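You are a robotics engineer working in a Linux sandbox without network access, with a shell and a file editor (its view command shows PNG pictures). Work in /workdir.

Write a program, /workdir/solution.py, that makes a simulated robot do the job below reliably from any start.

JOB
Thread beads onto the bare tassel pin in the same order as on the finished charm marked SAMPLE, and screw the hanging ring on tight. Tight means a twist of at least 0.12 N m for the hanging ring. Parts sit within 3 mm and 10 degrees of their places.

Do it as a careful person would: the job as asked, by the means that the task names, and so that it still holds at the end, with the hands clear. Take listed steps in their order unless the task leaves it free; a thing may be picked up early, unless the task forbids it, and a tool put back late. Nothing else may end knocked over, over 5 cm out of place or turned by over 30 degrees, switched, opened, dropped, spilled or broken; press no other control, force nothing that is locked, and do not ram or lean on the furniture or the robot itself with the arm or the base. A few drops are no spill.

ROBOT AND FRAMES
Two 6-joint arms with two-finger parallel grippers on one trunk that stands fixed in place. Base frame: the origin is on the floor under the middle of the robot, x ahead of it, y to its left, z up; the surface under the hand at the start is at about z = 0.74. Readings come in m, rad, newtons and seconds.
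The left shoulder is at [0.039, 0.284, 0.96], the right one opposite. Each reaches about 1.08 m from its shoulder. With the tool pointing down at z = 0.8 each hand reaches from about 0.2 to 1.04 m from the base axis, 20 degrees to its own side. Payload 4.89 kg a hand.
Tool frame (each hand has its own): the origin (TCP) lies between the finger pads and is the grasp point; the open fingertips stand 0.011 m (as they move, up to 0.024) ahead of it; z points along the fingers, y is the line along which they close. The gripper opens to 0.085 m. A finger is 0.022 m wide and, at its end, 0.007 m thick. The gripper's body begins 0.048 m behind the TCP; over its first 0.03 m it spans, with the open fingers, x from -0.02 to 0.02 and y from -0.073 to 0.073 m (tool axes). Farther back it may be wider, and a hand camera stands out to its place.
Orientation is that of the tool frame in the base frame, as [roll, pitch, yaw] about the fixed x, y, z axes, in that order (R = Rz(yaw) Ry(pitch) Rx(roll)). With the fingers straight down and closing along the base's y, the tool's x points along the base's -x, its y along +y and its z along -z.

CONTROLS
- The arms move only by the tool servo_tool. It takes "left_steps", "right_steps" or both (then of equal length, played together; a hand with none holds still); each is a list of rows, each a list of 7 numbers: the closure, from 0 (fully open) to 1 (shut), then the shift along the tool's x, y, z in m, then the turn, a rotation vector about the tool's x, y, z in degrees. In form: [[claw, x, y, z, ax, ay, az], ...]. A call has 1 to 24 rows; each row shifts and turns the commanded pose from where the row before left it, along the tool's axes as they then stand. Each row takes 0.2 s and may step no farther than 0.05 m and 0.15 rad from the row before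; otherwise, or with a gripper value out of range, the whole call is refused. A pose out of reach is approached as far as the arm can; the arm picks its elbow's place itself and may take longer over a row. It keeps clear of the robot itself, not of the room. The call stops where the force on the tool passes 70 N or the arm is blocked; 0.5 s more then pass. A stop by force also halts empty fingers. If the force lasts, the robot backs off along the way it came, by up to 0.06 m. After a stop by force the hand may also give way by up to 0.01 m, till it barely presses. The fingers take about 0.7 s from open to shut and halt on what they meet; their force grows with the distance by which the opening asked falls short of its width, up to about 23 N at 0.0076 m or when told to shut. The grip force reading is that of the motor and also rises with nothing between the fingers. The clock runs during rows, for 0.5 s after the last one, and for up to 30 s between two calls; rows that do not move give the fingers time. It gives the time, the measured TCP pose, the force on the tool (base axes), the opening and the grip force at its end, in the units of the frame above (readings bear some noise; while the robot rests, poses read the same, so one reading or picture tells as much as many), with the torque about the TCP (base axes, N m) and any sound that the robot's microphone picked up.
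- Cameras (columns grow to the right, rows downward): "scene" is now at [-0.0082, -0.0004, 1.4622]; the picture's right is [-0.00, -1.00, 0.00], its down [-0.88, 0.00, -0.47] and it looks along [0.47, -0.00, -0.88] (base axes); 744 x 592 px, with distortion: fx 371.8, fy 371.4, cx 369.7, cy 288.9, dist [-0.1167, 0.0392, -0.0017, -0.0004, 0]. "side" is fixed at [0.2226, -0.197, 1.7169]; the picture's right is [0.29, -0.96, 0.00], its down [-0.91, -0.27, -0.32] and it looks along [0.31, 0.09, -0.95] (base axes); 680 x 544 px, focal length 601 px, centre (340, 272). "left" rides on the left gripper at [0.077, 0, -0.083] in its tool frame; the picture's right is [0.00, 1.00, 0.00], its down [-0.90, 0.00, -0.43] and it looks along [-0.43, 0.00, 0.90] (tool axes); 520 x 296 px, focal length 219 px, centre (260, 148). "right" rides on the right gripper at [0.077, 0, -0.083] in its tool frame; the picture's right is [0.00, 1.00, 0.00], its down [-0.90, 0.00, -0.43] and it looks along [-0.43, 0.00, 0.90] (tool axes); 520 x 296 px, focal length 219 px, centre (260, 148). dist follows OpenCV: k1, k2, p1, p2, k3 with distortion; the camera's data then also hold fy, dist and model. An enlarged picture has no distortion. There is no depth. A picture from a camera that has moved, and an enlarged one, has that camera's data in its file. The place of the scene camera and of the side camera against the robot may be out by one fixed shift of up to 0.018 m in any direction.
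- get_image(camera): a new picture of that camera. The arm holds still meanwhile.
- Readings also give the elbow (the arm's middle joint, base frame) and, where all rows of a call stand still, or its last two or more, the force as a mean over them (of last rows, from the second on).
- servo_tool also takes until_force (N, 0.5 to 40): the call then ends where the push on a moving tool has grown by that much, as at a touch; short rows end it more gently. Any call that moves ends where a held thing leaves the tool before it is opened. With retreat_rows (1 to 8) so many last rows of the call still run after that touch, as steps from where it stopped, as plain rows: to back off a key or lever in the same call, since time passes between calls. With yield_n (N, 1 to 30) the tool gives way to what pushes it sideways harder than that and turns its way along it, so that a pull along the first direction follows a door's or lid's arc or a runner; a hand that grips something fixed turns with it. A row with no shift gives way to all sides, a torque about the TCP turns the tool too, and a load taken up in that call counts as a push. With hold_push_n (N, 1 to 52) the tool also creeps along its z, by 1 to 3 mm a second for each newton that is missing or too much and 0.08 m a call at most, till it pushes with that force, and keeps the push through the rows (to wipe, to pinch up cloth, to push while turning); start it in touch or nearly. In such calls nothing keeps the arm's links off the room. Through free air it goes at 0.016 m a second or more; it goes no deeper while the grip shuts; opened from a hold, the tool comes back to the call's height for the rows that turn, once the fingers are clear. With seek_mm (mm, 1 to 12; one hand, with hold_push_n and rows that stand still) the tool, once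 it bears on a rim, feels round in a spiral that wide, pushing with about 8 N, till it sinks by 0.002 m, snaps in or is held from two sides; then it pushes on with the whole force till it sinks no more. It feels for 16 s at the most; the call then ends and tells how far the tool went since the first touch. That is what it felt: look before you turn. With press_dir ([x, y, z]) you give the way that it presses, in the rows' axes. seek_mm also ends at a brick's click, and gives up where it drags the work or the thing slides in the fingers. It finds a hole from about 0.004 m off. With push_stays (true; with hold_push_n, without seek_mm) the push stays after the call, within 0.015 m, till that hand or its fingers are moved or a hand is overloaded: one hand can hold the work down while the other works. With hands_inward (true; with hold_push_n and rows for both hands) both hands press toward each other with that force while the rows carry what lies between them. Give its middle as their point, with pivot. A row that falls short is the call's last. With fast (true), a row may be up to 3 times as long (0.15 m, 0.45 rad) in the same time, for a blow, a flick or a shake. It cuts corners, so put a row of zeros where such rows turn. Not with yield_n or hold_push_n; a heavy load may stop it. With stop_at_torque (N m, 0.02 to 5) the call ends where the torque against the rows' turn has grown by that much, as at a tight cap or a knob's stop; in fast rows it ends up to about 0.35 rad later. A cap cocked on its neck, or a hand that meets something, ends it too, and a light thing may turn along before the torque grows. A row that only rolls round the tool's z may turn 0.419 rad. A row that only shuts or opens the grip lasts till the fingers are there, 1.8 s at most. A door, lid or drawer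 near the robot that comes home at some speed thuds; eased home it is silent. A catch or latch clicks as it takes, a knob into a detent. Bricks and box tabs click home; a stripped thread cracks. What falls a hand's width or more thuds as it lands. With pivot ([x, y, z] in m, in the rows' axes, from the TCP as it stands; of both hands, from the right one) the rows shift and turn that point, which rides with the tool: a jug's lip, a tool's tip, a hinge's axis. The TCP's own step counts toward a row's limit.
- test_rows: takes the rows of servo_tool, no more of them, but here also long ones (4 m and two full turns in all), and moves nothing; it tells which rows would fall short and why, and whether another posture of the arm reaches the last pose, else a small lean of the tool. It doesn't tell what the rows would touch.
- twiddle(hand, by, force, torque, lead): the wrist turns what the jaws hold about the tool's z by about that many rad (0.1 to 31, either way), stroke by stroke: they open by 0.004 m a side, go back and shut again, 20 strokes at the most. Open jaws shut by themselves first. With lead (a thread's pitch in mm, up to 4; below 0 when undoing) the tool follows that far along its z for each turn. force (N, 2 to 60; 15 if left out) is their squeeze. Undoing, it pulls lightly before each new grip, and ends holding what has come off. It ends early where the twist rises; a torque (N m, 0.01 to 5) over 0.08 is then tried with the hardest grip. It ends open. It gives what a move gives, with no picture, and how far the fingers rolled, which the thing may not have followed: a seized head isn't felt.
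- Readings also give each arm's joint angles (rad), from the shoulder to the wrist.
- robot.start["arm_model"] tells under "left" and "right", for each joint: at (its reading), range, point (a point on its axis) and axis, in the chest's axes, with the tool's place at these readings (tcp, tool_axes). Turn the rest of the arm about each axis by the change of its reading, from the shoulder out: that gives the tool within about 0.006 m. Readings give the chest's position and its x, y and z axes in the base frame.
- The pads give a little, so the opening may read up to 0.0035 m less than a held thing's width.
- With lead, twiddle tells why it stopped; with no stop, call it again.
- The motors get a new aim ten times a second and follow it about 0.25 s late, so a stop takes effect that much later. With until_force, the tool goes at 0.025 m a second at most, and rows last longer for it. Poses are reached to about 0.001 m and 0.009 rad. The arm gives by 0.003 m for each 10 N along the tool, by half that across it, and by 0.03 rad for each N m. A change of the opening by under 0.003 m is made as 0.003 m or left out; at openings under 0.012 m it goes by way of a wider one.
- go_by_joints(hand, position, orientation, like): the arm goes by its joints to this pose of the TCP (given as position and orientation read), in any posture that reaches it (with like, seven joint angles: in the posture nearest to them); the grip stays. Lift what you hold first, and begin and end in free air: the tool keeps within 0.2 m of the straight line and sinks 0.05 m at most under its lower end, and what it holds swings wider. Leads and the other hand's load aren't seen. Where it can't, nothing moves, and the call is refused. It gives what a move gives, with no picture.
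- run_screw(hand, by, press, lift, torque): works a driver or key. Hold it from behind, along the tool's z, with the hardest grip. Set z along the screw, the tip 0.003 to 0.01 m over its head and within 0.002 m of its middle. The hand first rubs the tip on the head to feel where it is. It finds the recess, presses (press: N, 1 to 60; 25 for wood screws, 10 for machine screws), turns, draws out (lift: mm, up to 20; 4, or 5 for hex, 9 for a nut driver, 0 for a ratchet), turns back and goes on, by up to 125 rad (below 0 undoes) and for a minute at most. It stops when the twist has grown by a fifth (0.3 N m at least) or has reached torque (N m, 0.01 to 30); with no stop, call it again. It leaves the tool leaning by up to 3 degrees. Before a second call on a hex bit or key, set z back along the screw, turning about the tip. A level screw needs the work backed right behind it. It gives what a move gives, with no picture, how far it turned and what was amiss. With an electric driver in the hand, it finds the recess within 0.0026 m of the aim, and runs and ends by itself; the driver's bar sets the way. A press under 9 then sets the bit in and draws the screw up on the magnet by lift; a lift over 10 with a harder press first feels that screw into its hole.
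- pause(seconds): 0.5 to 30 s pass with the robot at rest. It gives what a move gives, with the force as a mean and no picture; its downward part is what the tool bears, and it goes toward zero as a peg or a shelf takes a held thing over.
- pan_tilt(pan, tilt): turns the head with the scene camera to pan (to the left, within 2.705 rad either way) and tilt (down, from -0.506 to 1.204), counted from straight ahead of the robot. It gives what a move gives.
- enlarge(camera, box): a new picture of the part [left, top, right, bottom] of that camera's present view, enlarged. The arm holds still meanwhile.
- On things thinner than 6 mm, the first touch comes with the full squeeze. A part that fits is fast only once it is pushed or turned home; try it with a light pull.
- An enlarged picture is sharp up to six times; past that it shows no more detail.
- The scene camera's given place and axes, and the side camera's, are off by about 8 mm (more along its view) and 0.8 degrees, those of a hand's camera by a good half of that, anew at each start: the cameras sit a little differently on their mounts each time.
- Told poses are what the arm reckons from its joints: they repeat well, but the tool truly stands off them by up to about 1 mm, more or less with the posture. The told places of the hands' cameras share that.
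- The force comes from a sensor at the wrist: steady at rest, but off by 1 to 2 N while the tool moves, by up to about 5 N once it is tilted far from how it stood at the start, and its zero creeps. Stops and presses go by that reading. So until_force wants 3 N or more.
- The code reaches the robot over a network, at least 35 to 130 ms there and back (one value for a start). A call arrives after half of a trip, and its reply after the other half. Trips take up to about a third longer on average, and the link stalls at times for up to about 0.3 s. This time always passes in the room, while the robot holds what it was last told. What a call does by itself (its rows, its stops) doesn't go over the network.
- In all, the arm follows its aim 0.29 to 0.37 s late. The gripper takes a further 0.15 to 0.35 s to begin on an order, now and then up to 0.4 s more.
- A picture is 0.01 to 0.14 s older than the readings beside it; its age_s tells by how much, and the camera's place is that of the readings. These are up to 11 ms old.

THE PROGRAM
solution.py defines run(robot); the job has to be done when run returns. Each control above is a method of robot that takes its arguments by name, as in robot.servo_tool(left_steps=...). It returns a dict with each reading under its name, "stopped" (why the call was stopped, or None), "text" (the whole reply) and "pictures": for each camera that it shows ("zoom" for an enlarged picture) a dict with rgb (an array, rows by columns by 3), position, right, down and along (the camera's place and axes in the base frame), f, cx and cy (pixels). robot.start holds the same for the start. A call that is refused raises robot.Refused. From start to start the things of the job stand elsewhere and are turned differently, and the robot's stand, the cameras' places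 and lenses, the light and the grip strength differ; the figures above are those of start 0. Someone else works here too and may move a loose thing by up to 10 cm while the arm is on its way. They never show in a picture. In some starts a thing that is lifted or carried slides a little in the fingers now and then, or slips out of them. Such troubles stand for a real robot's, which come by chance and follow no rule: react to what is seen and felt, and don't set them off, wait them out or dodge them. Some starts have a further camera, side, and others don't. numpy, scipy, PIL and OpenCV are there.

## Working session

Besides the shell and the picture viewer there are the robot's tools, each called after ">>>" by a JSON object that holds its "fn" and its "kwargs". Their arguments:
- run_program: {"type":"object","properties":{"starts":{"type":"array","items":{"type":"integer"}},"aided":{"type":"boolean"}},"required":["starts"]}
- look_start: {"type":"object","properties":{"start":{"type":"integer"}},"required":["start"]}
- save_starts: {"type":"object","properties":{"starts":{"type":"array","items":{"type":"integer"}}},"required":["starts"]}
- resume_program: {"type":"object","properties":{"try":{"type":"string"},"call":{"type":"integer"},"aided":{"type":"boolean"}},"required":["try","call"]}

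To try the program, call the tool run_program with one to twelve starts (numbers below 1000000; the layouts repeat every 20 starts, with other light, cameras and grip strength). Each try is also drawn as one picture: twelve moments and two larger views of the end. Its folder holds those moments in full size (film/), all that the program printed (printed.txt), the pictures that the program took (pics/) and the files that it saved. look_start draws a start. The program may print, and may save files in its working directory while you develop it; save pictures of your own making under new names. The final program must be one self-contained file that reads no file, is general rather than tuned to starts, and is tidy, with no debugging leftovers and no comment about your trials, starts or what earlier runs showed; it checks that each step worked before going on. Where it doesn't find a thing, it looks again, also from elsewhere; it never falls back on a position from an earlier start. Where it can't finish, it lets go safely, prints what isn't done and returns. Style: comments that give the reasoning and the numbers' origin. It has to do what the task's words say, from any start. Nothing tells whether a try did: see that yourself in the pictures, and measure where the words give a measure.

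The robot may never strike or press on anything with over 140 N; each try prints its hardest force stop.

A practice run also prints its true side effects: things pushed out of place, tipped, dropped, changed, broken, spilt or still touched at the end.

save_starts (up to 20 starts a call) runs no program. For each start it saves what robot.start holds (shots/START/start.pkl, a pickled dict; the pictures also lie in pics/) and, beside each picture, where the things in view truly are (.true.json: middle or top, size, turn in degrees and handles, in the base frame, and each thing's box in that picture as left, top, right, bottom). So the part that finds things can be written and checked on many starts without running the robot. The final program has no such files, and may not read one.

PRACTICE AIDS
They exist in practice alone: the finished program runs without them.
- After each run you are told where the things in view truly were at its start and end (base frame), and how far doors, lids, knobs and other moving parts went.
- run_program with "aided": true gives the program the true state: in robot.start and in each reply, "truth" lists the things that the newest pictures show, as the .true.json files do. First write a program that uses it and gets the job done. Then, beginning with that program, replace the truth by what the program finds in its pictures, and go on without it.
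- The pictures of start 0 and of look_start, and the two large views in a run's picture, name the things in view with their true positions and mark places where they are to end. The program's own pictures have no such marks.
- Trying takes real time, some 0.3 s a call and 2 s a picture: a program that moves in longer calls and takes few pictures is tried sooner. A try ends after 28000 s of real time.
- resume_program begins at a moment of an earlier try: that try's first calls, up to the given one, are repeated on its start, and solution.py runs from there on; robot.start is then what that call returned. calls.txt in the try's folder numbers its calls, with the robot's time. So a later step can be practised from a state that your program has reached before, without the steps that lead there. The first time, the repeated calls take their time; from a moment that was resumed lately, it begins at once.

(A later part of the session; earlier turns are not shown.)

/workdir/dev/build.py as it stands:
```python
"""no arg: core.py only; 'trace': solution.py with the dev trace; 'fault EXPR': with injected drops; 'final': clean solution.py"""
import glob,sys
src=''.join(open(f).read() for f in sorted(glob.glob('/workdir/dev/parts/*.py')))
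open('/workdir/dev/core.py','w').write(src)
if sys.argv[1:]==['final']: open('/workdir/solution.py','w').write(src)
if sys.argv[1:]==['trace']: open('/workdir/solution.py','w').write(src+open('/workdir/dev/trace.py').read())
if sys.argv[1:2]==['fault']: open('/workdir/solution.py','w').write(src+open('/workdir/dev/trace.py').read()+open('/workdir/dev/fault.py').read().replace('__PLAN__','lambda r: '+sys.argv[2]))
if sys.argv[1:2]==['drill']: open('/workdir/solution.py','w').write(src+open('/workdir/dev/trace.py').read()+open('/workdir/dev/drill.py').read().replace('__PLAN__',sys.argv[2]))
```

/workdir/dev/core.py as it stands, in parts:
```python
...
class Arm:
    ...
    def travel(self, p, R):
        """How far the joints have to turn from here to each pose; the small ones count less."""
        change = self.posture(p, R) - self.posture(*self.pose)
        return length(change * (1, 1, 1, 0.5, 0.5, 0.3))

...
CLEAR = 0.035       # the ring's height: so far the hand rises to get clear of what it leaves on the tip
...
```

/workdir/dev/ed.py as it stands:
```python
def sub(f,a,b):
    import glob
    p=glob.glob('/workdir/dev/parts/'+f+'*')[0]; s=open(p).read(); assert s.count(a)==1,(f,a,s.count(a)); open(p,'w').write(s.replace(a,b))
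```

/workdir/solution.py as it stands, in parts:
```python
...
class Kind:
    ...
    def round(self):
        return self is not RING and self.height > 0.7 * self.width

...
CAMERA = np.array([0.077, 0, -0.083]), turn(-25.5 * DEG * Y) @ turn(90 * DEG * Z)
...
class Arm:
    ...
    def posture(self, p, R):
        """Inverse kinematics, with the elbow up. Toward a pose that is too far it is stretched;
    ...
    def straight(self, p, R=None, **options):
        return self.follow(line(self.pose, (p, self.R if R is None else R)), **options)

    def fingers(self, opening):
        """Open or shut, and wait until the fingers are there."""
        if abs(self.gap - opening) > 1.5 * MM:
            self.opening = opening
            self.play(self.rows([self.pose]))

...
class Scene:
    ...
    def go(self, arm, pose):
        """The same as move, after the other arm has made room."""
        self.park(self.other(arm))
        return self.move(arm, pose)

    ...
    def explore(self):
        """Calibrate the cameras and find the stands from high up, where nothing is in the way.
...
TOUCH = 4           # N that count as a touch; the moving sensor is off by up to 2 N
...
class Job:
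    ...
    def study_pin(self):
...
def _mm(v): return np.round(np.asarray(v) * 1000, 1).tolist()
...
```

>>> {"fn": "run_program", "kwargs": {"starts": [212,203,219,204], "aided": true}}

```text
start 212: the program ran to its end; ended at 0 s after 3 calls; force stops 0; side effects: none; picture: runs/047_start212/film.png
truly, at the start (base frame, m): gold spacer bead middle [0.777, 0.187, 0.744], turned 37.0 degrees; red barrel bead middle [0.707, 0.39, 0.749], turned -79.0 degrees; long amber bead middle [0.93, -0.07, 0.755], turned 124.0 degrees; black disc bead middle [0.952, 0.331, 0.744], turned -97.0 degrees; rose quartz bead middle [0.87, 0.388, 0.75], turned 52.0 degrees; white disc bead middle [0.76, 0.131, 0.744], turned -94.0 degrees; green jade bead middle [0.836, 0.221, 0.747], turned 52.0 degrees; gold spacer bead middle [0.588, 0.263, 0.744], turned -142.0 degrees; hanging ring middle [0.609, 0.325, 0.757], turned -25.0 degrees; staple box middle [0.419, 0.476, 0.759], turned -50.0 degrees; finished charm middle [0.734, 0.465, 0.885], turned -45.0 degrees; paper clip box middle [0.486, 0.543, 0.76], turned -41.0 degrees; blank card box middle [0.327, 0.568, 0.76], turned -42.0 degrees; rubber band tin middle [0.554, 0.61, 0.761], turned -48.0 degrees; mini stapler middle [0.395, 0.635, 0.763], turned -51.0 degrees; memo block middle [0.458, 0.706, 0.762], turned -43.0 degrees
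truly, at the end (base frame, m): gold spacer bead middle [0.777, 0.187, 0.744], turned 37.0 degrees; red barrel bead middle [0.707, 0.39, 0.749], turned -79.0 degrees; long amber bead middle [0.93, -0.07, 0.755], turned 124.0 degrees; black disc bead middle [0.952, 0.331, 0.744], turned -97.0 degrees; rose quartz bead middle [0.87, 0.388, 0.75], turned 52.0 degrees; white disc bead middle [0.76, 0.131, 0.744], turned -94.0 degrees; green jade bead middle [0.836, 0.221, 0.747], turned 52.0 degrees; gold spacer bead middle [0.588, 0.263, 0.744], turned -142.0 degrees; hanging ring middle [0.609, 0.325, 0.757], turned -25.0 degrees; staple box middle [0.419, 0.476, 0.759], turned -50.0 degrees; finished charm middle [0.734, 0.465, 0.885], turned -45.0 degrees; paper clip box middle [0.486, 0.543, 0.76], turned -41.0 degrees; blank card box middle [0.327, 0.568, 0.76], turned -42.0 degrees; rubber band tin middle [0.554, 0.61, 0.761], turned -48.0 degrees; mini stapler middle [0.395, 0.635, 0.763], turned -51.0 degrees; memo block middle [0.458, 0.706, 0.762], turned -43.0 degrees
faults [('red', 'over', 12), ('long', 'over', 12), ('black', 'over', 12), ('rose', 'on'), ('white', 'over', 3), ('green', 'lined'), ('hang', 'over', 12)]
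Stopped: maximum recursion depth exceeded.
Stopped: maximum recursion depth exceeded.
Stopped: maximum recursion depth exceeded.
Not done: reading the sample; threading the beads; screwing on the ring.
calls 3 pics 0 real 0 sim 0

start 203: the program ran to its end; ended at 0 s after 3 calls; force stops 0; side effects: none; picture: runs/047_start203/film.png
truly, at the start (base frame, m): gold spacer bead middle [0.966, -0.012, 0.744], turned -39.0 degrees; red barrel bead middle [0.813, 0.05, 0.749], turned -55.0 degrees; long amber bead middle [0.723, 0.246, 0.755], turned -135.0 degrees; black disc bead middle [1.034, 0.236, 0.75], turned 146.0 degrees; rose quartz bead middle [0.766, 0.146, 0.75], turned 53.0 degrees; white disc bead middle [0.664, 0.356, 0.744], turned -162.0 degrees; green jade bead middle [0.717, 0.31, 0.747], turned 119.0 degrees; gold spacer bead middle [0.654, 0.274, 0.744], turned 55.0 degrees; hanging ring middle [0.871, 0.085, 0.757], turned -14.0 degrees; finished charm middle [0.734, 0.465, 0.885], turned -45.0 degrees; tassel pin middle [0.812, 0.303, 0.871], turned -45.0 degrees; staple box middle [0.419, 0.476, 0.759], turned -50.0 degrees; paper clip box middle [0.486, 0.543, 0.76], turned -41.0 degrees; rubber band tin middle [0.554, 0.61, 0.761], turned -48.0 degrees
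truly, at the end (base frame, m): gold spacer bead middle [0.966, -0.012, 0.744], turned -39.0 degrees; red barrel bead middle [0.813, 0.05, 0.749], turned -55.0 degrees; long amber bead middle [0.723, 0.246, 0.755], turned -135.0 degrees; black disc bead middle [1.034, 0.236, 0.75], turned 146.0 degrees; rose quartz bead middle [0.766, 0.146, 0.75], turned 53.0 degrees; white disc bead middle [0.664, 0.356, 0.744], turned -162.0 degrees; green jade bead middle [0.717, 0.31, 0.747], turned 119.0 degrees; gold spacer bead middle [0.654, 0.274, 0.744], turned 55.0 degrees; hanging ring middle [0.871, 0.085, 0.757], turned -14.0 degrees; finished charm middle [0.734, 0.465, 0.885], turned -45.0 degrees; tassel pin middle [0.812, 0.303, 0.871], turned -45.0 degrees; staple box middle [0.419, 0.476, 0.759], turned -50.0 degrees; paper clip box middle [0.486, 0.543, 0.76], turned -41.0 degrees; rubber band tin middle [0.554, 0.61, 0.761], turned -48.0 degrees
faults [('red', 'over', 12), ('long', 'over', 12), ('black', 'over', 12), ('rose', 'on'), ('white', 'over', 3), ('green', 'lined'), ('hang', 'over', 12)]
Stopped: maximum recursion depth exceeded.
Stopped: maximum recursion depth exceeded.
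Stopped: maximum recursion depth exceeded.
Not done: reading the sample; threading the beads; screwing on the ring.
calls 3 pics 0 real 0 sim 0

start 219: the program ran to its end; ended at 0 s after 3 calls; force stops 0; side effects: none; picture: runs/047_start219/film.png
truly, at the start (base frame, m): gold spacer bead middle [0.678, -0.405, 0.744], turned -98.0 degrees; red barrel bead middle [0.836, -0.198, 0.749], turned -175.0 degrees; long amber bead middle [0.559, 0.085, 0.755], turned 148.0 degrees; black disc bead middle [0.668, 0.038, 0.744], turned 101.0 degrees; rose quartz bead middle [0.631, -0.109, 0.75], turned 123.0 degrees; white disc bead middle [0.554, -0.3, 0.75], turned 18.0 degrees; green jade bead middle [0.796, -0.063, 0.747], turned -4.0 degrees; gold spacer bead middle [0.578, -0.053, 0.744], turned -68.0 degrees; hanging ring middle [0.625, 0.02, 0.757], turned -36.0 degrees; finished charm middle [0.748, 0.11, 0.885], turned -90.0 degrees; staple box middle [0.533, 0.34, 0.759], turned -95.0 degrees; paper clip box middle [0.628, 0.34, 0.76], turned -86.0 degrees; tassel pin middle [0.688, -0.06, 0.871], turned -90.0 degrees; rubber band tin middle [0.723, 0.34, 0.761], turned -93.0 degrees; blue barrel bead middle [0.575, -0.254, 0.755], turned 88.0 degrees; blank card box middle [0.533, 0.47, 0.76], turned -87.0 degrees
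truly, at the end (base frame, m): gold spacer bead middle [0.678, -0.405, 0.744], turned -98.0 degrees; red barrel bead middle [0.836, -0.198, 0.749], turned -175.0 degrees; long amber bead middle [0.559, 0.085, 0.755], turned 148.0 degrees; black disc bead middle [0.668, 0.038, 0.744], turned 101.0 degrees; rose quartz bead middle [0.631, -0.109, 0.75], turned 123.0 degrees; white disc bead middle [0.554, -0.3, 0.75], turned 18.0 degrees; green jade bead middle [0.796, -0.063, 0.747], turned -4.0 degrees; gold spacer bead middle [0.578, -0.053, 0.744], turned -68.0 degrees; hanging ring middle [0.625, 0.02, 0.757], turned -36.0 degrees; finished charm middle [0.748, 0.11, 0.885], turned -90.0 degrees; staple box middle [0.533, 0.34, 0.759], turned -95.0 degrees; paper clip box middle [0.628, 0.34, 0.76], turned -86.0 degrees; tassel pin middle [0.688, -0.06, 0.871], turned -90.0 degrees; rubber band tin middle [0.723, 0.34, 0.761], turned -93.0 degrees; blue barrel bead middle [0.575, -0.254, 0.755], turned 88.0 degrees; blank card box middle [0.533, 0.47, 0.76], turned -87.0 degrees
faults [('red', 'over', 12), ('long', 'over', 12), ('black', 'over', 12), ('rose', 'on'), ('white', 'over', 3), ('green', 'lined'), ('hang', 'over', 12)]
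Stopped: maximum recursion depth exceeded.
Stopped: maximum recursion depth exceeded.
Stopped: maximum recursion depth exceeded.
Not done: reading the sample; threading the beads; screwing on the ring.
calls 3 pics 0 real 1 sim 0

start 204: the program ran to its end; ended at 0 s after 3 calls; force stops 0; side effects: none; picture: runs/047_start204/film.png
truly, at the start (base frame, m): gold spacer bead middle [0.64, -0.245, 0.75], turned 11.0 degrees; red barrel bead middle [0.525, -0.399, 0.749], turned -15.0 degrees; long amber bead middle [0.625, 0.024, 0.755], turned -156.0 degrees; black disc bead middle [0.698, -0.16, 0.748], turned 92.0 degrees; rose quartz bead middle [0.765, -0.162, 0.75], turned -173.0 degrees; white disc bead middle [0.497, -0.273, 0.748], turned -87.0 degrees; green jade bead middle [0.487, -0.008, 0.747], turned -179.0 degrees; gold spacer bead middle [0.742, -0.039, 0.744], turned -9.0 degrees; hanging ring middle [0.538, 0.113, 0.757], turned 65.0 degrees; finished charm middle [0.748, 0.11, 0.885], turned -90.0 degrees; purple amethyst bead middle [0.598, -0.317, 0.756], turned 92.0 degrees; blue barrel bead middle [0.534, -0.256, 0.755], turned 92.0 degrees; paper clip box middle [0.628, 0.34, 0.76], turned -86.0 degrees; rubber band tin middle [0.723, 0.34, 0.761], turned -93.0 degrees; bead board middle [0.598, -0.256, 0.743], turned -88.0 degrees; staple box middle [0.533, 0.34, 0.759], turned -95.0 degrees
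truly, at the end (base frame, m): gold spacer bead middle [0.64, -0.245, 0.75], turned 11.0 degrees; red barrel bead middle [0.525, -0.399, 0.749], turned -15.0 degrees; long amber bead middle [0.625, 0.024, 0.755], turned -156.0 degrees; black disc bead middle [0.698, -0.16, 0.748], turned 92.0 degrees; rose quartz bead middle [0.765, -0.162, 0.75], turned -173.0 degrees; white disc bead middle [0.497, -0.273, 0.748], turned -87.0 degrees; green jade bead middle [0.487, -0.008, 0.747], turned -179.0 degrees; gold spacer bead middle [0.742, -0.039, 0.744], turned -9.0 degrees; hanging ring middle [0.538, 0.113, 0.757], turned 65.0 degrees; finished charm middle [0.748, 0.11, 0.885], turned -90.0 degrees; purple amethyst bead middle [0.598, -0.317, 0.756], turned 92.0 degrees; blue barrel bead middle [0.534, -0.256, 0.755], turned 92.0 degrees; paper clip box middle [0.628, 0.34, 0.76], turned -86.0 degrees; rubber band tin middle [0.723, 0.34, 0.761], turned -93.0 degrees; bead board middle [0.598, -0.256, 0.743], turned -88.0 degrees; staple box middle [0.533, 0.34, 0.759], turned -95.0 degrees
faults [('red', 'over', 12), ('long', 'over', 12), ('black', 'over', 12), ('rose', 'on'), ('white', 'over', 3), ('green', 'lined'), ('hang', 'over', 12)]
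Stopped: maximum recursion depth exceeded.
Stopped: maximum recursion depth exceeded.
Stopped: maximum recursion depth exceeded.
Not done: reading the sample; threading the beads; screwing on the ring.
calls 3 pics 0 real 0 sim 0
```

```bash
cd /workdir && sed -i 's/\b_follow\b/_follow0/g' dev/trace.py && python dev/build.py fault "[('red','over',12),('long','over',12),('black','over',12),('rose','on'),('white','over',3),('green','lined'),('hang','over',12)]" && grep -n "_follow" solution.py | cut -c1-100
```

```text
1956:_follow0 = Arm.follow
1959:    try: return _follow0(arm, path, *a, **k)
1999:_follow = Arm.follow
2005:            _follow(arm, (path[0][:n], path[1][:n])); _drop(arm, 'carry')
2006:    return _follow(arm, path, **k)
```

>>> {"fn": "run_program", "kwargs": {"starts": [212,203,219,204], "aided": true}}

```text
start 212: the program ran to its end; ended at 664 s after 424 calls; force stops 0; side effects: none; picture: runs/048_start212/film.png
truly, at the start (base frame, m): gold spacer bead middle [0.777, 0.187, 0.744], turned 37.0 degrees; red barrel bead middle [0.707, 0.39, 0.749], turned -79.0 degrees; long amber bead middle [0.93, -0.07, 0.755], turned 124.0 degrees; black disc bead middle [0.952, 0.331, 0.744], turned -97.0 degrees; rose quartz bead middle [0.87, 0.388, 0.75], turned 52.0 degrees; white disc bead middle [0.76, 0.131, 0.744], turned -94.0 degrees; green jade bead middle [0.836, 0.221, 0.747], turned 52.0 degrees; gold spacer bead middle [0.588, 0.263, 0.744], turned -142.0 degrees; hanging ring middle [0.609, 0.325, 0.757], turned -25.0 degrees; staple box middle [0.419, 0.476, 0.759], turned -50.0 degrees; finished charm middle [0.734, 0.465, 0.885], turned -45.0 degrees; paper clip box middle [0.486, 0.543, 0.76],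 turned -41.0 degrees; blank card box middle [0.327, 0.568, 0.76], turned -42.0 degrees; rubber band tin middle [0.554, 0.61, 0.761], turned -48.0 degrees; mini stapler middle [0.395, 0.635, 0.763], turned -51.0 degrees; memo block middle [0.458, 0.706, 0.762], turned -43.0 degrees
truly, at the end (base frame, m): gold spacer bead middle [0.812, 0.303, 0.856], turned 20.0 degrees; red barrel bead middle [0.811, 0.302, 0.87], turned -121.0 degrees; long amber bead middle [0.812, 0.303, 0.894], turned 33.0 degrees; black disc bead middle [0.812, 0.303, 0.913], turned -115.0 degrees; rose quartz bead middle [0.812, 0.303, 0.928], turned 63.0 degrees; white disc bead middle [0.812, 0.303, 0.942], turned -85.0 degrees; green jade bead middle [0.812, 0.302, 0.954], turned 41.0 degrees; gold spacer bead middle [0.812, 0.302, 0.965], turned -171.0 degrees; hanging ring middle [0.812, 0.303, 0.987], turned -65.0 degrees
faults [('red', 'over', 12), ('long', 'over', 12), ('black', 'over', 12), ('rose', 'on'), ('white', 'over', 3), ('green', 'lined'), ('hang', 'over', 12)]
The sample, from the bottom: gold spacer, red barrel, long amber, black disc, rose quartz, white disc, green jade, gold spacer
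   over: red [0.0, 0.83, 0.0, 0.2, 0.07, -0.25]
Trying again: the left arm fell short.
   over: long [0.11, 0.96, 0.06, -0.19, -0.27, -0.91]
Trying again: the left arm fell short.
Trying again: the fingers got no proper hold of the black disc.
Trying again: the black disc was not seen where it had been.
Trying again: no grip reaches the black disc where it lay.
   over: black [-0.11, 0.88, 0.06, 0.07, 0.44, 1.73]
Trying again: the left arm fell short.
Trying again: injected drop at on.
   over: white [0.02, 0.63, 0.79, 0.04, 0.01, -0.77]
Trying again: injected.
Trying again: injected drop at lined.
   over: hang [0.03, 0.89, 0.05, 0.0, -0.01, -2.33]
Trying again: the left arm fell short.
The ring took 4.1 turns, and a twist of 0.21 N m.
Done.
calls 424 pics 126 real 753 sim 664

start 203: the program ran to its end; ended at 588 s after 464 calls; force stops 0; side effects: none; picture: runs/048_start203/film.png
truly, at the start (base frame, m): gold spacer bead middle [0.966, -0.012, 0.744], turned -39.0 degrees; red barrel bead middle [0.813, 0.05, 0.749], turned -55.0 degrees; long amber bead middle [0.723, 0.246, 0.755], turned -135.0 degrees; black disc bead middle [1.034, 0.236, 0.75], turned 146.0 degrees; rose quartz bead middle [0.766, 0.146, 0.75], turned 53.0 degrees; white disc bead middle [0.664, 0.356, 0.744], turned -162.0 degrees; green jade bead middle [0.717, 0.31, 0.747], turned 119.0 degrees; gold spacer bead middle [0.654, 0.274, 0.744], turned 55.0 degrees; hanging ring middle [0.871, 0.085, 0.757], turned -14.0 degrees; finished charm middle [0.734, 0.465, 0.885], turned -45.0 degrees; tassel pin middle [0.812, 0.303, 0.871], turned -45.0 degrees; staple box middle [0.419, 0.476, 0.759], turned -50.0 degrees; paper clip box middle [0.486,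 0.543, 0.76], turned -41.0 degrees; rubber band tin middle [0.554, 0.61, 0.761], turned -48.0 degrees
truly, at the end (base frame, m): gold spacer bead middle [0.812, 0.302, 0.856], turned -130.0 degrees; red barrel bead middle [0.812, 0.302, 0.87], turned -30.0 degrees; long amber bead middle [0.812, 0.303, 0.894], turned -143.0 degrees; black disc bead middle [0.812, 0.303, 0.913], turned -69.0 degrees; rose quartz bead middle [0.812, 0.303, 0.928], turned 68.0 degrees; white disc bead middle [0.812, 0.303, 0.942], turned 165.0 degrees; green jade bead middle [0.812, 0.303, 0.954], turned 106.0 degrees; gold spacer bead middle [0.812, 0.303, 0.965], turned 35.0 degrees; hanging ring middle [0.812, 0.303, 0.987], turned 8.0 degrees
faults [('red', 'over', 12), ('long', 'over', 12), ('black', 'over', 12), ('rose', 'on'), ('white', 'over', 3), ('green', 'lined'), ('hang', 'over', 12)]
The sample, from the bottom: gold spacer, red barrel, long amber, black disc, rose quartz, white disc, green jade, gold spacer
Trying again: the red barrel was not seen where it had been.
   over: red [0.02, 0.91, 0.05, -0.03, 0.01, -2.34]
Trying again: the left arm fell short.
   over: long [0.02, 0.87, 0.06, 0.03, 0.02, -0.25]
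Trying again: the left arm fell short.
   over: black [-0.07, 1.12, 0.0, -0.31, 0.27, -2.47]
Trying again: the left arm fell short.
Trying again: injected drop at on.
   over: white [0.02, 0.63, 0.79, 0.04, 0.0, -0.24]
Trying again: injected.
Trying again: injected drop at lined.
   over: hang [-0.09, 0.85, 0.01, 0.17, 0.34, -1.11]
Trying again: the left arm fell short.
The ring took 4.1 turns, and a twist of 0.21 N m.
Done.
calls 464 pics 130 real 729 sim 588

start 219: the program ran to its end; ended at 651 s after 446 calls; force stops 0; side effects: none; picture: runs/048_start219/film.png
truly, at the start (base frame, m): gold spacer bead middle [0.678, -0.405, 0.744], turned -98.0 degrees; red barrel bead middle [0.836, -0.198, 0.749], turned -175.0 degrees; long amber bead middle [0.559, 0.085, 0.755], turned 148.0 degrees; black disc bead middle [0.668, 0.038, 0.744], turned 101.0 degrees; rose quartz bead middle [0.631, -0.109, 0.75], turned 123.0 degrees; white disc bead middle [0.554, -0.3, 0.75], turned 18.0 degrees; green jade bead middle [0.796, -0.063, 0.747], turned -4.0 degrees; gold spacer bead middle [0.578, -0.053, 0.744], turned -68.0 degrees; hanging ring middle [0.625, 0.02, 0.757], turned -36.0 degrees; finished charm middle [0.748, 0.11, 0.885], turned -90.0 degrees; staple box middle [0.533, 0.34, 0.759], turned -95.0 degrees; paper clip box middle [0.628, 0.34, 0.76], turned -86.0 degrees; tassel pin middle [0.688, -0.06, 0.871], turned -90.0 degrees; rubber band tin middle [0.723, 0.34, 0.761], turned -93.0 degrees; blue barrel bead middle [0.575, -0.254, 0.755], turned 88.0 degrees; blank card box middle [0.533, 0.47, 0.76], turned -87.0 degrees
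truly, at the end (base frame, m): gold spacer bead middle [0.688, -0.06, 0.965], turned 36.0 degrees; red barrel bead middle [0.688, -0.06, 0.87], turned -158.0 degrees; long amber bead middle [0.688, -0.06, 0.894], turned 109.0 degrees; black disc bead middle [0.688, -0.06, 0.913], turned 92.0 degrees; rose quartz bead middle [0.688, -0.06, 0.928], turned 136.0 degrees; white disc bead middle [0.688, -0.061, 0.942], turned 44.0 degrees; green jade bead middle [0.688, -0.061, 0.954], turned -4.0 degrees; gold spacer bead middle [0.688, -0.06, 0.856], turned -97.0 degrees; hanging ring middle [0.688, -0.06, 0.987], turned -97.0 degrees
faults [('red', 'over', 12), ('long', 'over', 12), ('black', 'over', 12), ('rose', 'on'), ('white', 'over', 3), ('green', 'lined'), ('hang', 'over', 12)]
The sample, from the bottom: gold spacer, red barrel, long amber, black disc, rose quartz, white disc, green jade, gold spacer
   over: red [0.34, 0.82, 0.06, 0.01, -0.01, -2.02]
Trying again: the right arm fell short.
   over: long [-0.49, 0.96, 0.03, 0.02, 0.03, -0.49]
Trying again: the left arm fell short.
   over: black [0.32, 0.83, 0.0, 0.03, 0.03, -0.73]
Trying again: the right arm fell short.
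Trying again: injected drop at on.
   over: white [-0.5, 0.84, 0.4, -0.03, 0.06, -1.81]
Trying again: injected.
Trying again: injected drop at lined.
Trying again: the right arm was stopped: stopped in row 1 (right hand): the held thing left the tool; the commanded pose is now the measured one.
Trying again: the right arm was stopped: stopped in row 6 (right hand): the held thing left the tool; the commanded pose is now the measured one.
   over: hang [0.39, 0.75, 0.09, 0.15, -0.17, 0.9]
Trying again: the right arm fell short.
The ring took 4.1 turns, and a twist of 0.20 N m.
Done.
calls 446 pics 128 real 699 sim 651

start 204: the program ran to its end; ended at 569 s after 401 calls; force stops 0; side effects: none; picture: runs/048_start204/film.png
truly, at the start (base frame, m): gold spacer bead middle [0.64, -0.245, 0.75], turned 11.0 degrees; red barrel bead middle [0.525, -0.399, 0.749], turned -15.0 degrees; long amber bead middle [0.625, 0.024, 0.755], turned -156.0 degrees; black disc bead middle [0.698, -0.16, 0.748], turned 92.0 degrees; rose quartz bead middle [0.765, -0.162, 0.75], turned -173.0 degrees; white disc bead middle [0.497, -0.273, 0.748], turned -87.0 degrees; green jade bead middle [0.487, -0.008, 0.747], turned -179.0 degrees; gold spacer bead middle [0.742, -0.039, 0.744], turned -9.0 degrees; hanging ring middle [0.538, 0.113, 0.757], turned 65.0 degrees; finished charm middle [0.748, 0.11, 0.885], turned -90.0 degrees; purple amethyst bead middle [0.598, -0.317, 0.756], turned 92.0 degrees; blue barrel bead middle [0.534, -0.256, 0.755], turned 92.0 degrees; paper clip box middle [0.628, 0.34, 0.76], turned -86.0 degrees; rubber band tin middle [0.723, 0.34, 0.761], turned -93.0 degrees; bead board middle [0.598, -0.256, 0.743],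 turned -88.0 degrees; staple box middle [0.533, 0.34, 0.759], turned -95.0 degrees
truly, at the end (base frame, m): gold spacer bead middle [0.688, -0.059, 0.856], turned -6.0 degrees; red barrel bead middle [0.688, -0.06, 0.87], turned 52.0 degrees; long amber bead middle [0.688, -0.06, 0.894], turned -176.0 degrees; black disc bead middle [0.688, -0.06, 0.913], turned 99.0 degrees; rose quartz bead middle [0.688, -0.059, 0.928], turned -177.0 degrees; white disc bead middle [0.688, -0.06, 0.942], turned 149.0 degrees; green jade bead middle [0.688, -0.059, 0.954], turned 145.0 degrees; gold spacer bead middle [0.688, -0.059, 0.965], turned -114.0 degrees; hanging ring middle [0.688, -0.06, 0.987], turned 10.0 degrees
faults [('red', 'over', 12), ('long', 'over', 12), ('black', 'over', 12), ('rose', 'on'), ('white', 'over', 3), ('green', 'lined'), ('hang', 'over', 12)]
The sample, from the bottom: gold spacer, red barrel, long amber, black disc, rose quartz, white disc, green jade, gold spacer
   over: red [0.36, 0.77, 0.05, 0.13, -0.07, -2.52]
Trying again: the right arm fell short.
   over: long [-0.49, 0.95, 0.04, 0.03, 0.01, -0.49]
Trying again: the left arm fell short.
   over: black [0.34, 0.87, 0.06, -0.12, -0.02, 0.07]
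Trying again: the right arm fell short.
Trying again: injected drop at on.
   over: white [0.22, 0.37, 1.28, 0.22, 0.34, 2.08]
Trying again: injected.
Trying again: injected drop at lined.
   over: hang [0.33, 0.82, 0.0, 0.05, 0.02, -0.2]
Trying again: the right arm fell short.
The ring took 4.1 turns, and a twist of 0.20 N m.
Done.
calls 401 pics 113 real 611 sim 569
```

```bash
cd /workdir && grep -h FOLLOW runs/048_*/trace.txt | cut -c1-230 | head -20; grep -h FOLLOW runs/048_start212/trace.txt | head -1 | cut -c200-1100
python dev/build.py trace && cat >> solution.py <<'E'
def _do(job):
    scene = job.scene; scene.explore(); job.study_pin(); arm = scene.arms[0]
    A = np.array([[-0.5038, -0.8637, -0.0109], [-0.5892, 0.3344, 0.7355], [-0.6316, 0.3771, -0.6774]]).T
    R = Rotation.from_matrix(A @ CAMERA[1].T).as_matrix(); p = np.array([0.9005, 0.2499, 1.0659]) - R @ CAMERA[0]
    told = arm.robot.start['pictures']['left']; p0 = np.array(arm.robot.start['left_position'])
    R0 = Rotation.from_euler('xyz', arm.robot.start['left_orientation']).as_matrix()
    print('told mount', _mm((np.array(told['position']) - p0) @ R0), 'turn', Rotation.from_matrix((R0.T @ np.array([told['right'], told['down'], told['along']]).T) @ CAMERA[1].T).as_rotvec(degrees=True))
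    arm.fingers(0.035); print(scene.go(arm, (p, R)))
    for top in (1.031, 1.039, 1.043, 1.047):
        arm.straight(np.r_[p[:2], 0.985], step=0.005, until_force=TOUCH)
        try: arm.straight(np.r_[p[:2], top], step=0.015)
        except Trouble as e: print(e)
        print(top, _mm(arm.p - np.r_[p[:2], top]), arm.posture(*arm.pose).round(2).tolist(), [l for l in STATE['text'].splitlines() if 'left_joint' in l])
Job.do = _do
E
```

```text
[144 t=156] FOLLOW the left arm fell short from [810.9, 301.7, 1187.5] at [810.4, 301.6, 1202.5] goal [810.9, 301.7, 1217.5] q [0.02, 0.91, 0.05, -0.03, 0.01, -2.34] qgoal [0.02, 0.92, 0.0, -0.03, 0.01, -2.34] time_s: 156.0 | left
[179 t=202] FOLLOW the left arm fell short from [811.2, 301.9, 1221.1] at [809.3, 302.5, 1230.2] goal [811.2, 301.9, 1251.1] q [0.02, 0.87, 0.06, 0.03, 0.02, -0.25] qgoal [0.02, 0.88, 0.0, 0.03, 0.02, -0.25] time_s: 201.5 | left_p
[208 t=240] FOLLOW the left arm fell short from [812.4, 299.1, 1066.8] at [812.6, 299.0, 1067.0] goal [812.4, 299.1, 1096.8] q [-0.07, 1.12, 0.0, -0.31, 0.27, -2.47] qgoal [-0.07, 1.08, 0.0, -0.31, 0.27, -2.47] time_s: 239.8 | lef
[358 t=403] FOLLOW the left arm fell short from [809.6, 297.5, 1277.3] at [807.2, 297.8, 1286.2] goal [809.6, 297.5, 1307.3] q [-0.09, 0.85, 0.01, 0.17, 0.34, -1.11] qgoal [-0.09, 0.84, 0.0, 0.16, 0.33, -1.11] time_s: 403.0 | left
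[124 t=146] FOLLOW the right arm fell short from [684.9, -58.7, 1305.1] at [684.7, -58.8, 1305.6] goal [684.9, -58.7, 1335.1] q [0.36, 0.77, 0.05, 0.13, -0.07, -2.52] qgoal [0.36, 0.77, 0.0, 0.13, -0.07, -2.52] time_s: 145.7 | lef
[157 t=195] FOLLOW the left arm fell short from [687.2, -60.7, 1164.2] at [686.7, -60.1, 1186.9] goal [687.2, -60.7, 1194.2] q [-0.49, 0.95, 0.04, 0.03, 0.01, -0.49] qgoal [-0.49, 0.96, 0.0, 0.03, 0.01, -0.49] time_s: 195.2 | left
[192 t=242] FOLLOW the right arm fell short from [685.6, -60.6, 1215.6] at [685.5, -60.7, 1215.3] goal [685.6, -60.6, 1245.6] q [0.34, 0.87, 0.06, -0.12, -0.02, 0.07] qgoal [0.34, 0.87, 0.0, -0.12, -0.02, 0.07] time_s: 242.4 | lef
[345 t=428] FOLLOW the right arm fell short from [686.1, -60.5, 1277.3] at [685.3, -60.9, 1281.1] goal [686.1, -60.5, 1307.3] q [0.33, 0.82, 0.0, 0.05, 0.02, -0.2] qgoal [0.33, 0.8, 0.0, 0.04, 0.02, -0.2] time_s: 427.7 | left_posi
[111 t=130] FOLLOW the left arm fell short from [806.8, 301.0, 1280.2] at [806.6, 302.4, 1295.6] goal [806.8, 301.0, 1310.2] q [0.0, 0.83, 0.0, 0.2, 0.07, -0.25] qgoal [-0.0, 0.82, 0.0, 0.19, 0.07, -0.25] time_s: 129.6 | left_posi
[141 t=174] FOLLOW the left arm fell short from [813.8, 307.0, 1162.9] at [813.8, 307.1, 1162.7] goal [813.8, 307.0, 1192.9] q [0.11, 0.96, 0.06, -0.19, -0.27, -0.91] qgoal [0.11, 0.96, 0.0, -0.19, -0.27, -0.91] time_s: 174.4 | le
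[206 t=316] FOLLOW the left arm fell short from [811.6, 302.4, 1248.1] at [810.5, 302.1, 1252.0] goal [811.6, 302.4, 1278.1] q [-0.11, 0.88, 0.06, 0.07, 0.44, 1.73] qgoal [-0.11, 0.88, 0.0, 0.07, 0.44, 1.73] time_s: 315.5 | left_p
[364 t=506] FOLLOW the left arm fell short from [811.2, 305.1, 1216.0] at [811.0, 305.1, 1216.0] goal [811.2, 305.1, 1246.0] q [0.03, 0.89, 0.05, 0.0, -0.01, -2.33] qgoal [0.03, 0.89, 0.0, 0.0, -0.0, -2.33] time_s: 505.5 | left_po
[105 t=136] FOLLOW the right arm fell short from [689.1, -58.1, 1246.7] at [689.2, -58.9, 1261.7] goal [689.1, -58.1, 1276.7] q [0.34, 0.82, 0.06, 0.01, -0.01, -2.02] qgoal [0.34, 0.83, 0.0, 0.01, -0.01, -2.02] time_s: 136.4 | lef
[137 t=184] FOLLOW the left arm fell short from [687.7, -59.5, 1162.5] at [686.8, -58.8, 1182.3] goal [687.7, -59.5, 1192.5] q [-0.49, 0.96, 0.03, 0.02, 0.03, -0.49] qgoal [-0.49, 0.96, 0.0, 0.01, 0.03, -0.49] time_s: 184.3 | left
[174 t=237] FOLLOW the right arm fell short from [687.9, -62.2, 1275.5] at [687.8, -62.5, 1275.8] goal [687.9, -62.2, 1305.5] q [0.32, 0.83, 0.0, 0.03, 0.03, -0.73] qgoal [0.32, 0.8, 0.0, 0.03, 0.03, -0.73] time_s: 236.7 | left_po
[305 t=390] FOLLOW the right arm was stopped: stopped in row 1 (right hand): th from [678.3, -402.1, 810.6] at [678.1, -402.3, 820.2] goal [691.7, -64.3, 1030.4] q [-0.12, 0.56, 1.73, -0.04, -0.18, -1.34] qgoal [0.37, 0.54, 1.19, 
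[323 t=412] FOLLOW the right arm was stopped: stopped in row 6 (right hand): th from [678.2, -401.5, 765.7] at [680.1, -394.6, 807.8] goal [680.7, -393.9, 811.2] q [-0.11, 0.58, 1.73, -0.04, -0.17, -1.33] qgoal [-0.11, 0.58, 1.72,
[386 t=492] FOLLOW the right arm fell short from [688.2, -60.4, 1306.5] at [686.8, -61.1, 1312.1] goal [688.2, -60.4, 1336.5] q [0.39, 0.75, 0.09, 0.15, -0.17, 0.9] qgoal [0.39, 0.77, 0.0, 0.15, -0.17, 0.9] time_s: 491.5 | left_po
0.25] time_s: 129.6 | left_position: [0.8066, 0.3024, 1.2956] | left_orientation: [3.126, 0.206, -2.888] | left_contact_force: [0.7, -0.1, -1.0] | left_torque: [0.01, 0.08, 0.01] | left_finger_gap: 0.0331 | left_finger_force: 0.1 | left_joint angles: [0.0, 0.817, 0.0, 0.019, 1.033, 1.637, 0.25] | left_elbow: [0.3697, 0.4127, 1.2512] | left hand out of reach, approached as far as the arm can: row 2 (row 2: joint 3 at its end (1 is at the shoulder); short by 0.005 m and 0.0 rad) | right_position: [0.3279, -0.2859, 1.3687] | right_orientation: [3.136, 0.201, -3.141] | right_contact_force: [0.1, -0.7, -0.4] | right_torque: [0.09, 0.01, 0.02] | right_finger_gap: 0.0852 | right_finger_force: 0.0 | right_joint angles: [-0.005, -0.452, 0.0, 1.353, 1.1, 1.566, -0.005] | right_elbow: [-0.1261, -0.412, 1.3417] | left joints allow a turn about the tool's z of: [3.316, -2.793] | chest position: [0.000
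```

>>> {"fn": "run_program", "kwargs": {"starts": [212], "aided": true}}

```text
start 212: the program ran to its end; ended at 40 s after 33 calls; force stops 0; side effects: none; picture: runs/049_start212/film.png
truly, at the start (base frame, m): gold spacer bead middle [0.777, 0.187, 0.744], turned 37.0 degrees; red barrel bead middle [0.707, 0.39, 0.749], turned -79.0 degrees; long amber bead middle [0.93, -0.07, 0.755], turned 124.0 degrees; black disc bead middle [0.952, 0.331, 0.744], turned -97.0 degrees; rose quartz bead middle [0.87, 0.388, 0.75], turned 52.0 degrees; white disc bead middle [0.76, 0.131, 0.744], turned -94.0 degrees; green jade bead middle [0.836, 0.221, 0.747], turned 52.0 degrees; gold spacer bead middle [0.588, 0.263, 0.744], turned -142.0 degrees; hanging ring middle [0.609, 0.325, 0.757], turned -25.0 degrees; staple box middle [0.419, 0.476, 0.759], turned -50.0 degrees; finished charm middle [0.734, 0.465, 0.885], turned -45.0 degrees; paper clip box middle [0.486, 0.543, 0.76], turned -41.0 degrees; blank card box middle [0.327, 0.568, 0.76], turned -42.0 degrees; rubber band tin middle [0.554, 0.61, 0.761], turned -48.0 degrees; mini stapler middle [0.395, 0.635, 0.763], turned -51.0 degrees; memo block middle [0.458, 0.706, 0.762], turned -43.0 degrees
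truly, at the end (base frame, m): gold spacer bead middle [0.777, 0.187, 0.744], turned 37.0 degrees; red barrel bead middle [0.707, 0.39, 0.749], turned -79.0 degrees; long amber bead middle [0.93, -0.07, 0.755], turned 124.0 degrees; black disc bead middle [0.952, 0.331, 0.744], turned -97.0 degrees; rose quartz bead middle [0.87, 0.388, 0.75], turned 52.0 degrees; white disc bead middle [0.76, 0.131, 0.744], turned -94.0 degrees; green jade bead middle [0.836, 0.221, 0.747], turned 52.0 degrees; gold spacer bead middle [0.588, 0.263, 0.744], turned -142.0 degrees; hanging ring middle [0.609, 0.325, 0.757], turned -25.0 degrees
told mount [77.0, 0.4, -83.2] turn [-0.1  0.1  0. ]
True
1.031 [-0.5, -0.6, 1.2] [-0.04, 1.02, 0.27, -0.34, 0.18, -2.68] ['left_joint angles: [0.038, 1.023, 0.0, 0.267, 0.955, 1.754, 2.681]']
1.039 [0.5, 0.2, -0.2] [-0.04, 1.05, 0.19, -0.33, 0.18, -2.68] ['left_joint angles: [0.037, 1.049, 0.0, 0.199, 0.913, 1.754, 2.681]']
1.043 [-0.2, -0.3, 0.2] [-0.04, 1.07, 0.15, -0.34, 0.18, -2.68] ['left_joint angles: [0.038, 1.066, 0.0, 0.154, 0.885, 1.754, 2.681]']
1.047 [0.3, -0.3, -0.1] [-0.04, 1.1, 0.08, -0.33, 0.18, -2.68] ['left_joint angles: [0.038, 1.096, 0.0, 0.082, 0.845, 1.754, 2.681]']
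Not done: reading the sample; threading the beads; screwing on the ring.
calls 33 pics 14 real 30 sim 40
```

```bash
cd /workdir && python - <<'E'
import sys; sys.path.insert(0,'/workdir/dev')
from ed import sub
sub('70','''        cost = arm.travel(p, R) + np.maximum(0.04 - room, 0) / 0.01
''','''        # An elbow bent by 0.5 rad has 25 mm of reach left, enough to right a thing that turns by 5 degrees.
        stretch = np.maximum(0.5 - arm.posture(p + CLEAR * Z, R)[:, 2], 0)
        cost = arm.travel(p, R) + np.maximum(0.04 - room, 0) / 0.01 + stretch / 0.1
''')
E
python dev/build.py && cat dev/t_plan.py | head -50; (time timeout 560 python dev/t_plan.py) 2>&1 | tail -30
```

```text
"""plan check with truth: t_plan.py [starts]"""
import sys; sys.path.insert(0,'/workdir/dev')
from rec import *; from common import load, truth
import time
BY={k.name:k for k in KINDS+[RING]}
class Fake:
    Refused=KeyError
    def __init__(s,st): s.start=st
def world(s):
    st=load(s); T=truth(s); job=Job(Fake(st)); sc=job.scene
    pin,sm=true_frames(T); sc.set_stands(pin,sm); job.tip=pin[0]+TIP*Z
    job.order=[BY[n] for n in ('gold spacer','red barrel','long amber','black disc','rose quartz','white disc','green jade','gold spacer')]
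    extra={3:([0,0,0],0),12:([0,0,0],0)}
    for t in T:
        name=t['name'].replace(' bead','')
        if 'board' in t['name']:
            sc.board=np.r_[t['centre'][:2],DESK],turn(t['yaw']*DEG*Z); sc.ground.append(Block(*sc.board,*BOARD+[(-MM,-MM,0),(MM,MM,0)]))
        if name in BY:
            R=turn(t['yaw']*DEG*Z)@turn(t['tilt']*DEG*X); c=np.array(t['centre'])
            if name=='hanging ring': c=c-R[:,2]*.0112
            if t['tilt']<1: c[2]=(DESK+.006 if t['foot_top_z'][0]>.743 else DESK)+BY[name].height/2
            sc.things.append(Thing(BY[name],c,R))
    if sc.board is None and s%20 in (3,12):
        sc.board=np.r_[{3:(1.005,.161),12:(.922,.137)}[s%20],DESK],pin[1]; sc.ground.append(Block(*sc.board,*BOARD+[(-MM,-MM,0),(MM,MM,0)]))
    for a in sc.arms: a.p,a.R=a.skeleton(sc.PARK)[:2]
    job.set_count(0); return job,T
if __name__=='__main__':
  for s in map(int,sys.argv[1:] or range(20)):
    job,T=world(s); sc=job.scene; row=f'{s:2d} '; t0=time.time()
    for k,kind in enumerate(job.order+[RING]):
        job.set_count(k); got=None
        for i,g in enumerate(islice(job.plans([t for t in sc.things if t.kind is kind],sc.arms),30)):
            arm=g.arm; arm.gap=g.opening
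            if arm.route(sc.ground+sc.obstacles()+sc.other(arm).blocks(),g.before()): got=1; break
        if not got: row+=f'| {kind.name[:3]} NONE{np.round([t for t in sc.things if t.kind is kind][0].t[:2],2).tolist()} '; continue
        row+=f"| {kind.name[:3]} {arm.name[0]}{np.degrees(np.arccos(-g.R[2,2])):.0f}"+('U' if g.way[2]==1 and g.R[2,2]>-.999 else '')+('F' if g.opening-g.widths[1]<.01 else '')+('' if job.pin_turns(arm,in_hand(g.thing,g.p,g.R),g.opening) else ' DETOUR')+(f' #{i}' if i else '')+' '
        sc.things.remove(g.thing)
    print(row,f'{time.time()-t0:.0f}s',flush=True)
 0 | gol l0 | red l10 | lon r0 | bla r0 | ros r0 | whi r0 | gre l0 | gol r20 | han r0  12s
 1 | gol r0 | red r0 | lon r10 | bla r0 | ros r10U | whi r20 | gre l0 | gol r0 | han r10  11s
 2 | gol r0 | red r0 | lon r0 | bla r0 | ros r0 | whi r20 | gre l0 | gol l0 | han r0  11s
 3 | gol l0 | red l0 | lon l0 | bla l20U | ros l0 | whi l0 | gre l0 | gol l30U | han l20  8s
 4 | gol r0 | red r10 | lon l0 | bla l30 | ros r0 | whi r10 | gre r0 | gol r20 | han l0  10s
 5 | gol l0 | red r0 | lon r20 | bla r0 | ros r0 | whi r0 | gre l0 | gol r20 | han r0  12s
 6 | gol l0 | red r10 | lon r10 | bla r0 | ros r0 | whi r10 | gre r0 | gol l0 | han r0  12s
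 7 | gol l0 | red r30 | lon r0 | bla l0 | ros r0 | whi r0 | gre l0 | gol l0 | han r0  12s
 8 | gol r10 | red r0 | lon l30 DETOUR | bla r0 | ros r0 | whi r0 | gre l0 | gol r10 | han l0  24s
 9 | gol l0 | red r0 | lon r10 | bla r10U | ros r0 | whi l0 | gre r0 | gol l10 | han r0  12s
10 | gol r0 | red r20 | lon r0 | bla l0 | ros r0 | whi r0 | gre r50 | gol r10 | han r10  11s
11 | gol l0 | red r0 | lon r20 | bla r0 | ros l10 | whi r10 | gre l0 | gol r0 | han r0  12s
12 | gol l0 | red l10 | lon l20 | bla l20UF | ros l10U | whi l0 | gre l10 | gol l0 | han l0  13s
13 | gol l0 | red l0 | lon r10 | bla r0 | ros r10 | whi r0 | gre r0 | gol r20 | han r0  11s
14 | gol r0 | red r20 | lon r0 | bla r0 | ros r0 | whi r0 | gre l0 | gol r0 | han r0  12s
15 | gol r0 | red r10 | lon r10 | bla l0 | ros r10 | whi r0 | gre r10 | gol r0 | han r0  12s
16 | gol r0 | red r0 | lon r0 | bla r0 | ros r0 | whi r10 | gre l0 | gol r0 | han l0  12s
17 | gol r0 | red r0 | lon r10 | bla r0 | ros r0 | whi r0 | gre l0 | gol l0 | han r20  11s
18 | gol l0 | red r0 | lon r30 | bla l0 | ros r10 | whi r20 | gre l0 | gol r0 | han r10  11s
19 | gol r0 | red r0 | lon l0 | bla l0 | ros r20 | whi r0 | gre r10 | gol r10 | han l10  11s

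real	3m59.922s
user	3m50.201s
sys	0m2.463s
```

```bash
cd /workdir && python dev/build.py final && awk 'length>120' solution.py; cp -r dev/parts dev/parts_ctx11b; diff dev/solution_run045.py solution.py
```

```text
504c504,505
<         """Inverse kinematics, with the elbow up. NaN where the pose is out of reach."""
---
>         """Inverse kinematics, with the elbow up. Toward a pose that is too far it is stretched;
>         one that is too near gives NaN."""
513,514c514,515
<             elbow = np.arccos((far ** 2 + high ** 2 - self.UPPER ** 2 - self.FORE ** 2)
<                               / (2 * self.UPPER * self.FORE))
---
>             elbow = np.arccos(np.minimum((far ** 2 + high ** 2 - self.UPPER ** 2 - self.FORE ** 2)
>                                          / (2 * self.UPPER * self.FORE), 1))
597c598,604
<         room = partial(self.room, blocks, load=self.held, spare=0)
---
>         def room(p, R):
>             """An arm that has strayed beyond its narrowed joint ranges has to be let back in."""
>             free = self.room(blocks, p, R, load=self.held, spare=0)
>             stray = np.r_[np.maximum.accumulate(free[:-1]) == -1, False]
>             free[stray] = self.room(blocks, p[stray], R[stray], load=self.held, spare=-0.3)
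>             return free
> 
1406a1414
> CLEAR = 0.035       # the ring's height: so far the hand rises to get clear of what it leaves on the tip
1418a1427
>         self.counted = True     # whether that has been seen since the pin was last touched
1441a1451,1452
>                 if not self.counted:
>                     self.recount()
1495c1506
<                 return self.set_count(len(stack))
---
>                 break
1497c1508,1514
<         raise Hopeless("the beads on the pin do not match the sample")
---
>         else:
>             raise Hopeless("the beads on the pin do not match the sample")
>         missing, self.counted = self.order[len(stack):self.count], True
>         self.set_count(len(stack))
>         if missing:
>             self.scene.doubt(self.tip)
>             raise Trouble(f"the {missing[0].name} did not stay on the pin")
1525c1542
<         room = np.min([arm.room(blocks, p + rise * Z, R, opening) for rise in (-0.01, HOVER)], 0)
---
>         room = np.min([arm.room(blocks, p + rise * Z, R, opening) for rise in (-0.01, CLEAR)], 0)
1528c1545,1547
<         cost = arm.travel(p, R) + np.maximum(0.04 - room, 0) / 0.01
---
>         # An elbow bent by 0.5 rad has 25 mm of reach left, enough to right a thing that turns by 5 degrees.
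>         stretch = np.maximum(0.5 - arm.posture(p + CLEAR * Z, R)[:, 2], 0)
>         cost = arm.travel(p, R) + np.maximum(0.04 - room, 0) / 0.01 + stretch / 0.1
1661c1680
<                 self.recount()
---
>                 self.counted = False
1759c1778
<         above = arm.p + (0.035 + self.entered(arm, arm.held)) * Z
---
>         above = arm.p + (CLEAR + self.entered(arm, arm.held)) * Z
1766c1785
<         scene, kind, before = self.scene, self.order[self.count], self.count
---
>         scene, kind, floor = self.scene, self.order[self.count], self.top
1769c1788
<         down = arm.p - np.outer(np.arange(0, self.tip[2] - self.top - self.entered(arm, arm.held) - MM, MM), Z)
---
>         down = arm.p - np.outer(np.arange(0, self.tip[2] - floor - self.entered(arm, arm.held) - MM, MM), Z)
1774a1794,1795
>         self.set_count(self.count + 1)
>         self.counted = False
1777,1778c1798,1799
<         # From above, the bead below can pass for this one; so any doubt is settled from the side.
<         place = np.r_[self.tip[:2], self.top + kind.height / 2]
---
>         # From above, the bead below can pass for this one; so any doubt is left to a count from the side.
>         place = np.r_[self.tip[:2], floor + kind.height / 2]
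1780,1786c1801,1802
<         seen = identify(view, place, self.top, [kind])
<         self.set_count(before + 1)
<         if not seen or length(seen.t - place) > 0.004 or off_colour(view, seen) > 1.5:
<             self.recount()
<         if self.count <= before:
<             scene.doubt(self.tip)
<             raise Trouble(f"the {kind.name} did not stay on the pin")
---
>         seen = identify(view, place, floor, [kind])
>         self.counted = bool(seen) and length(seen.t - place) < 0.004 and off_colour(view, seen) < 1.5
1794,1795d1809
<         if self.count < len(self.order):
<             return
1801d1814
<         self.release(arm)
1802a1816
>         self.release(arm)
```

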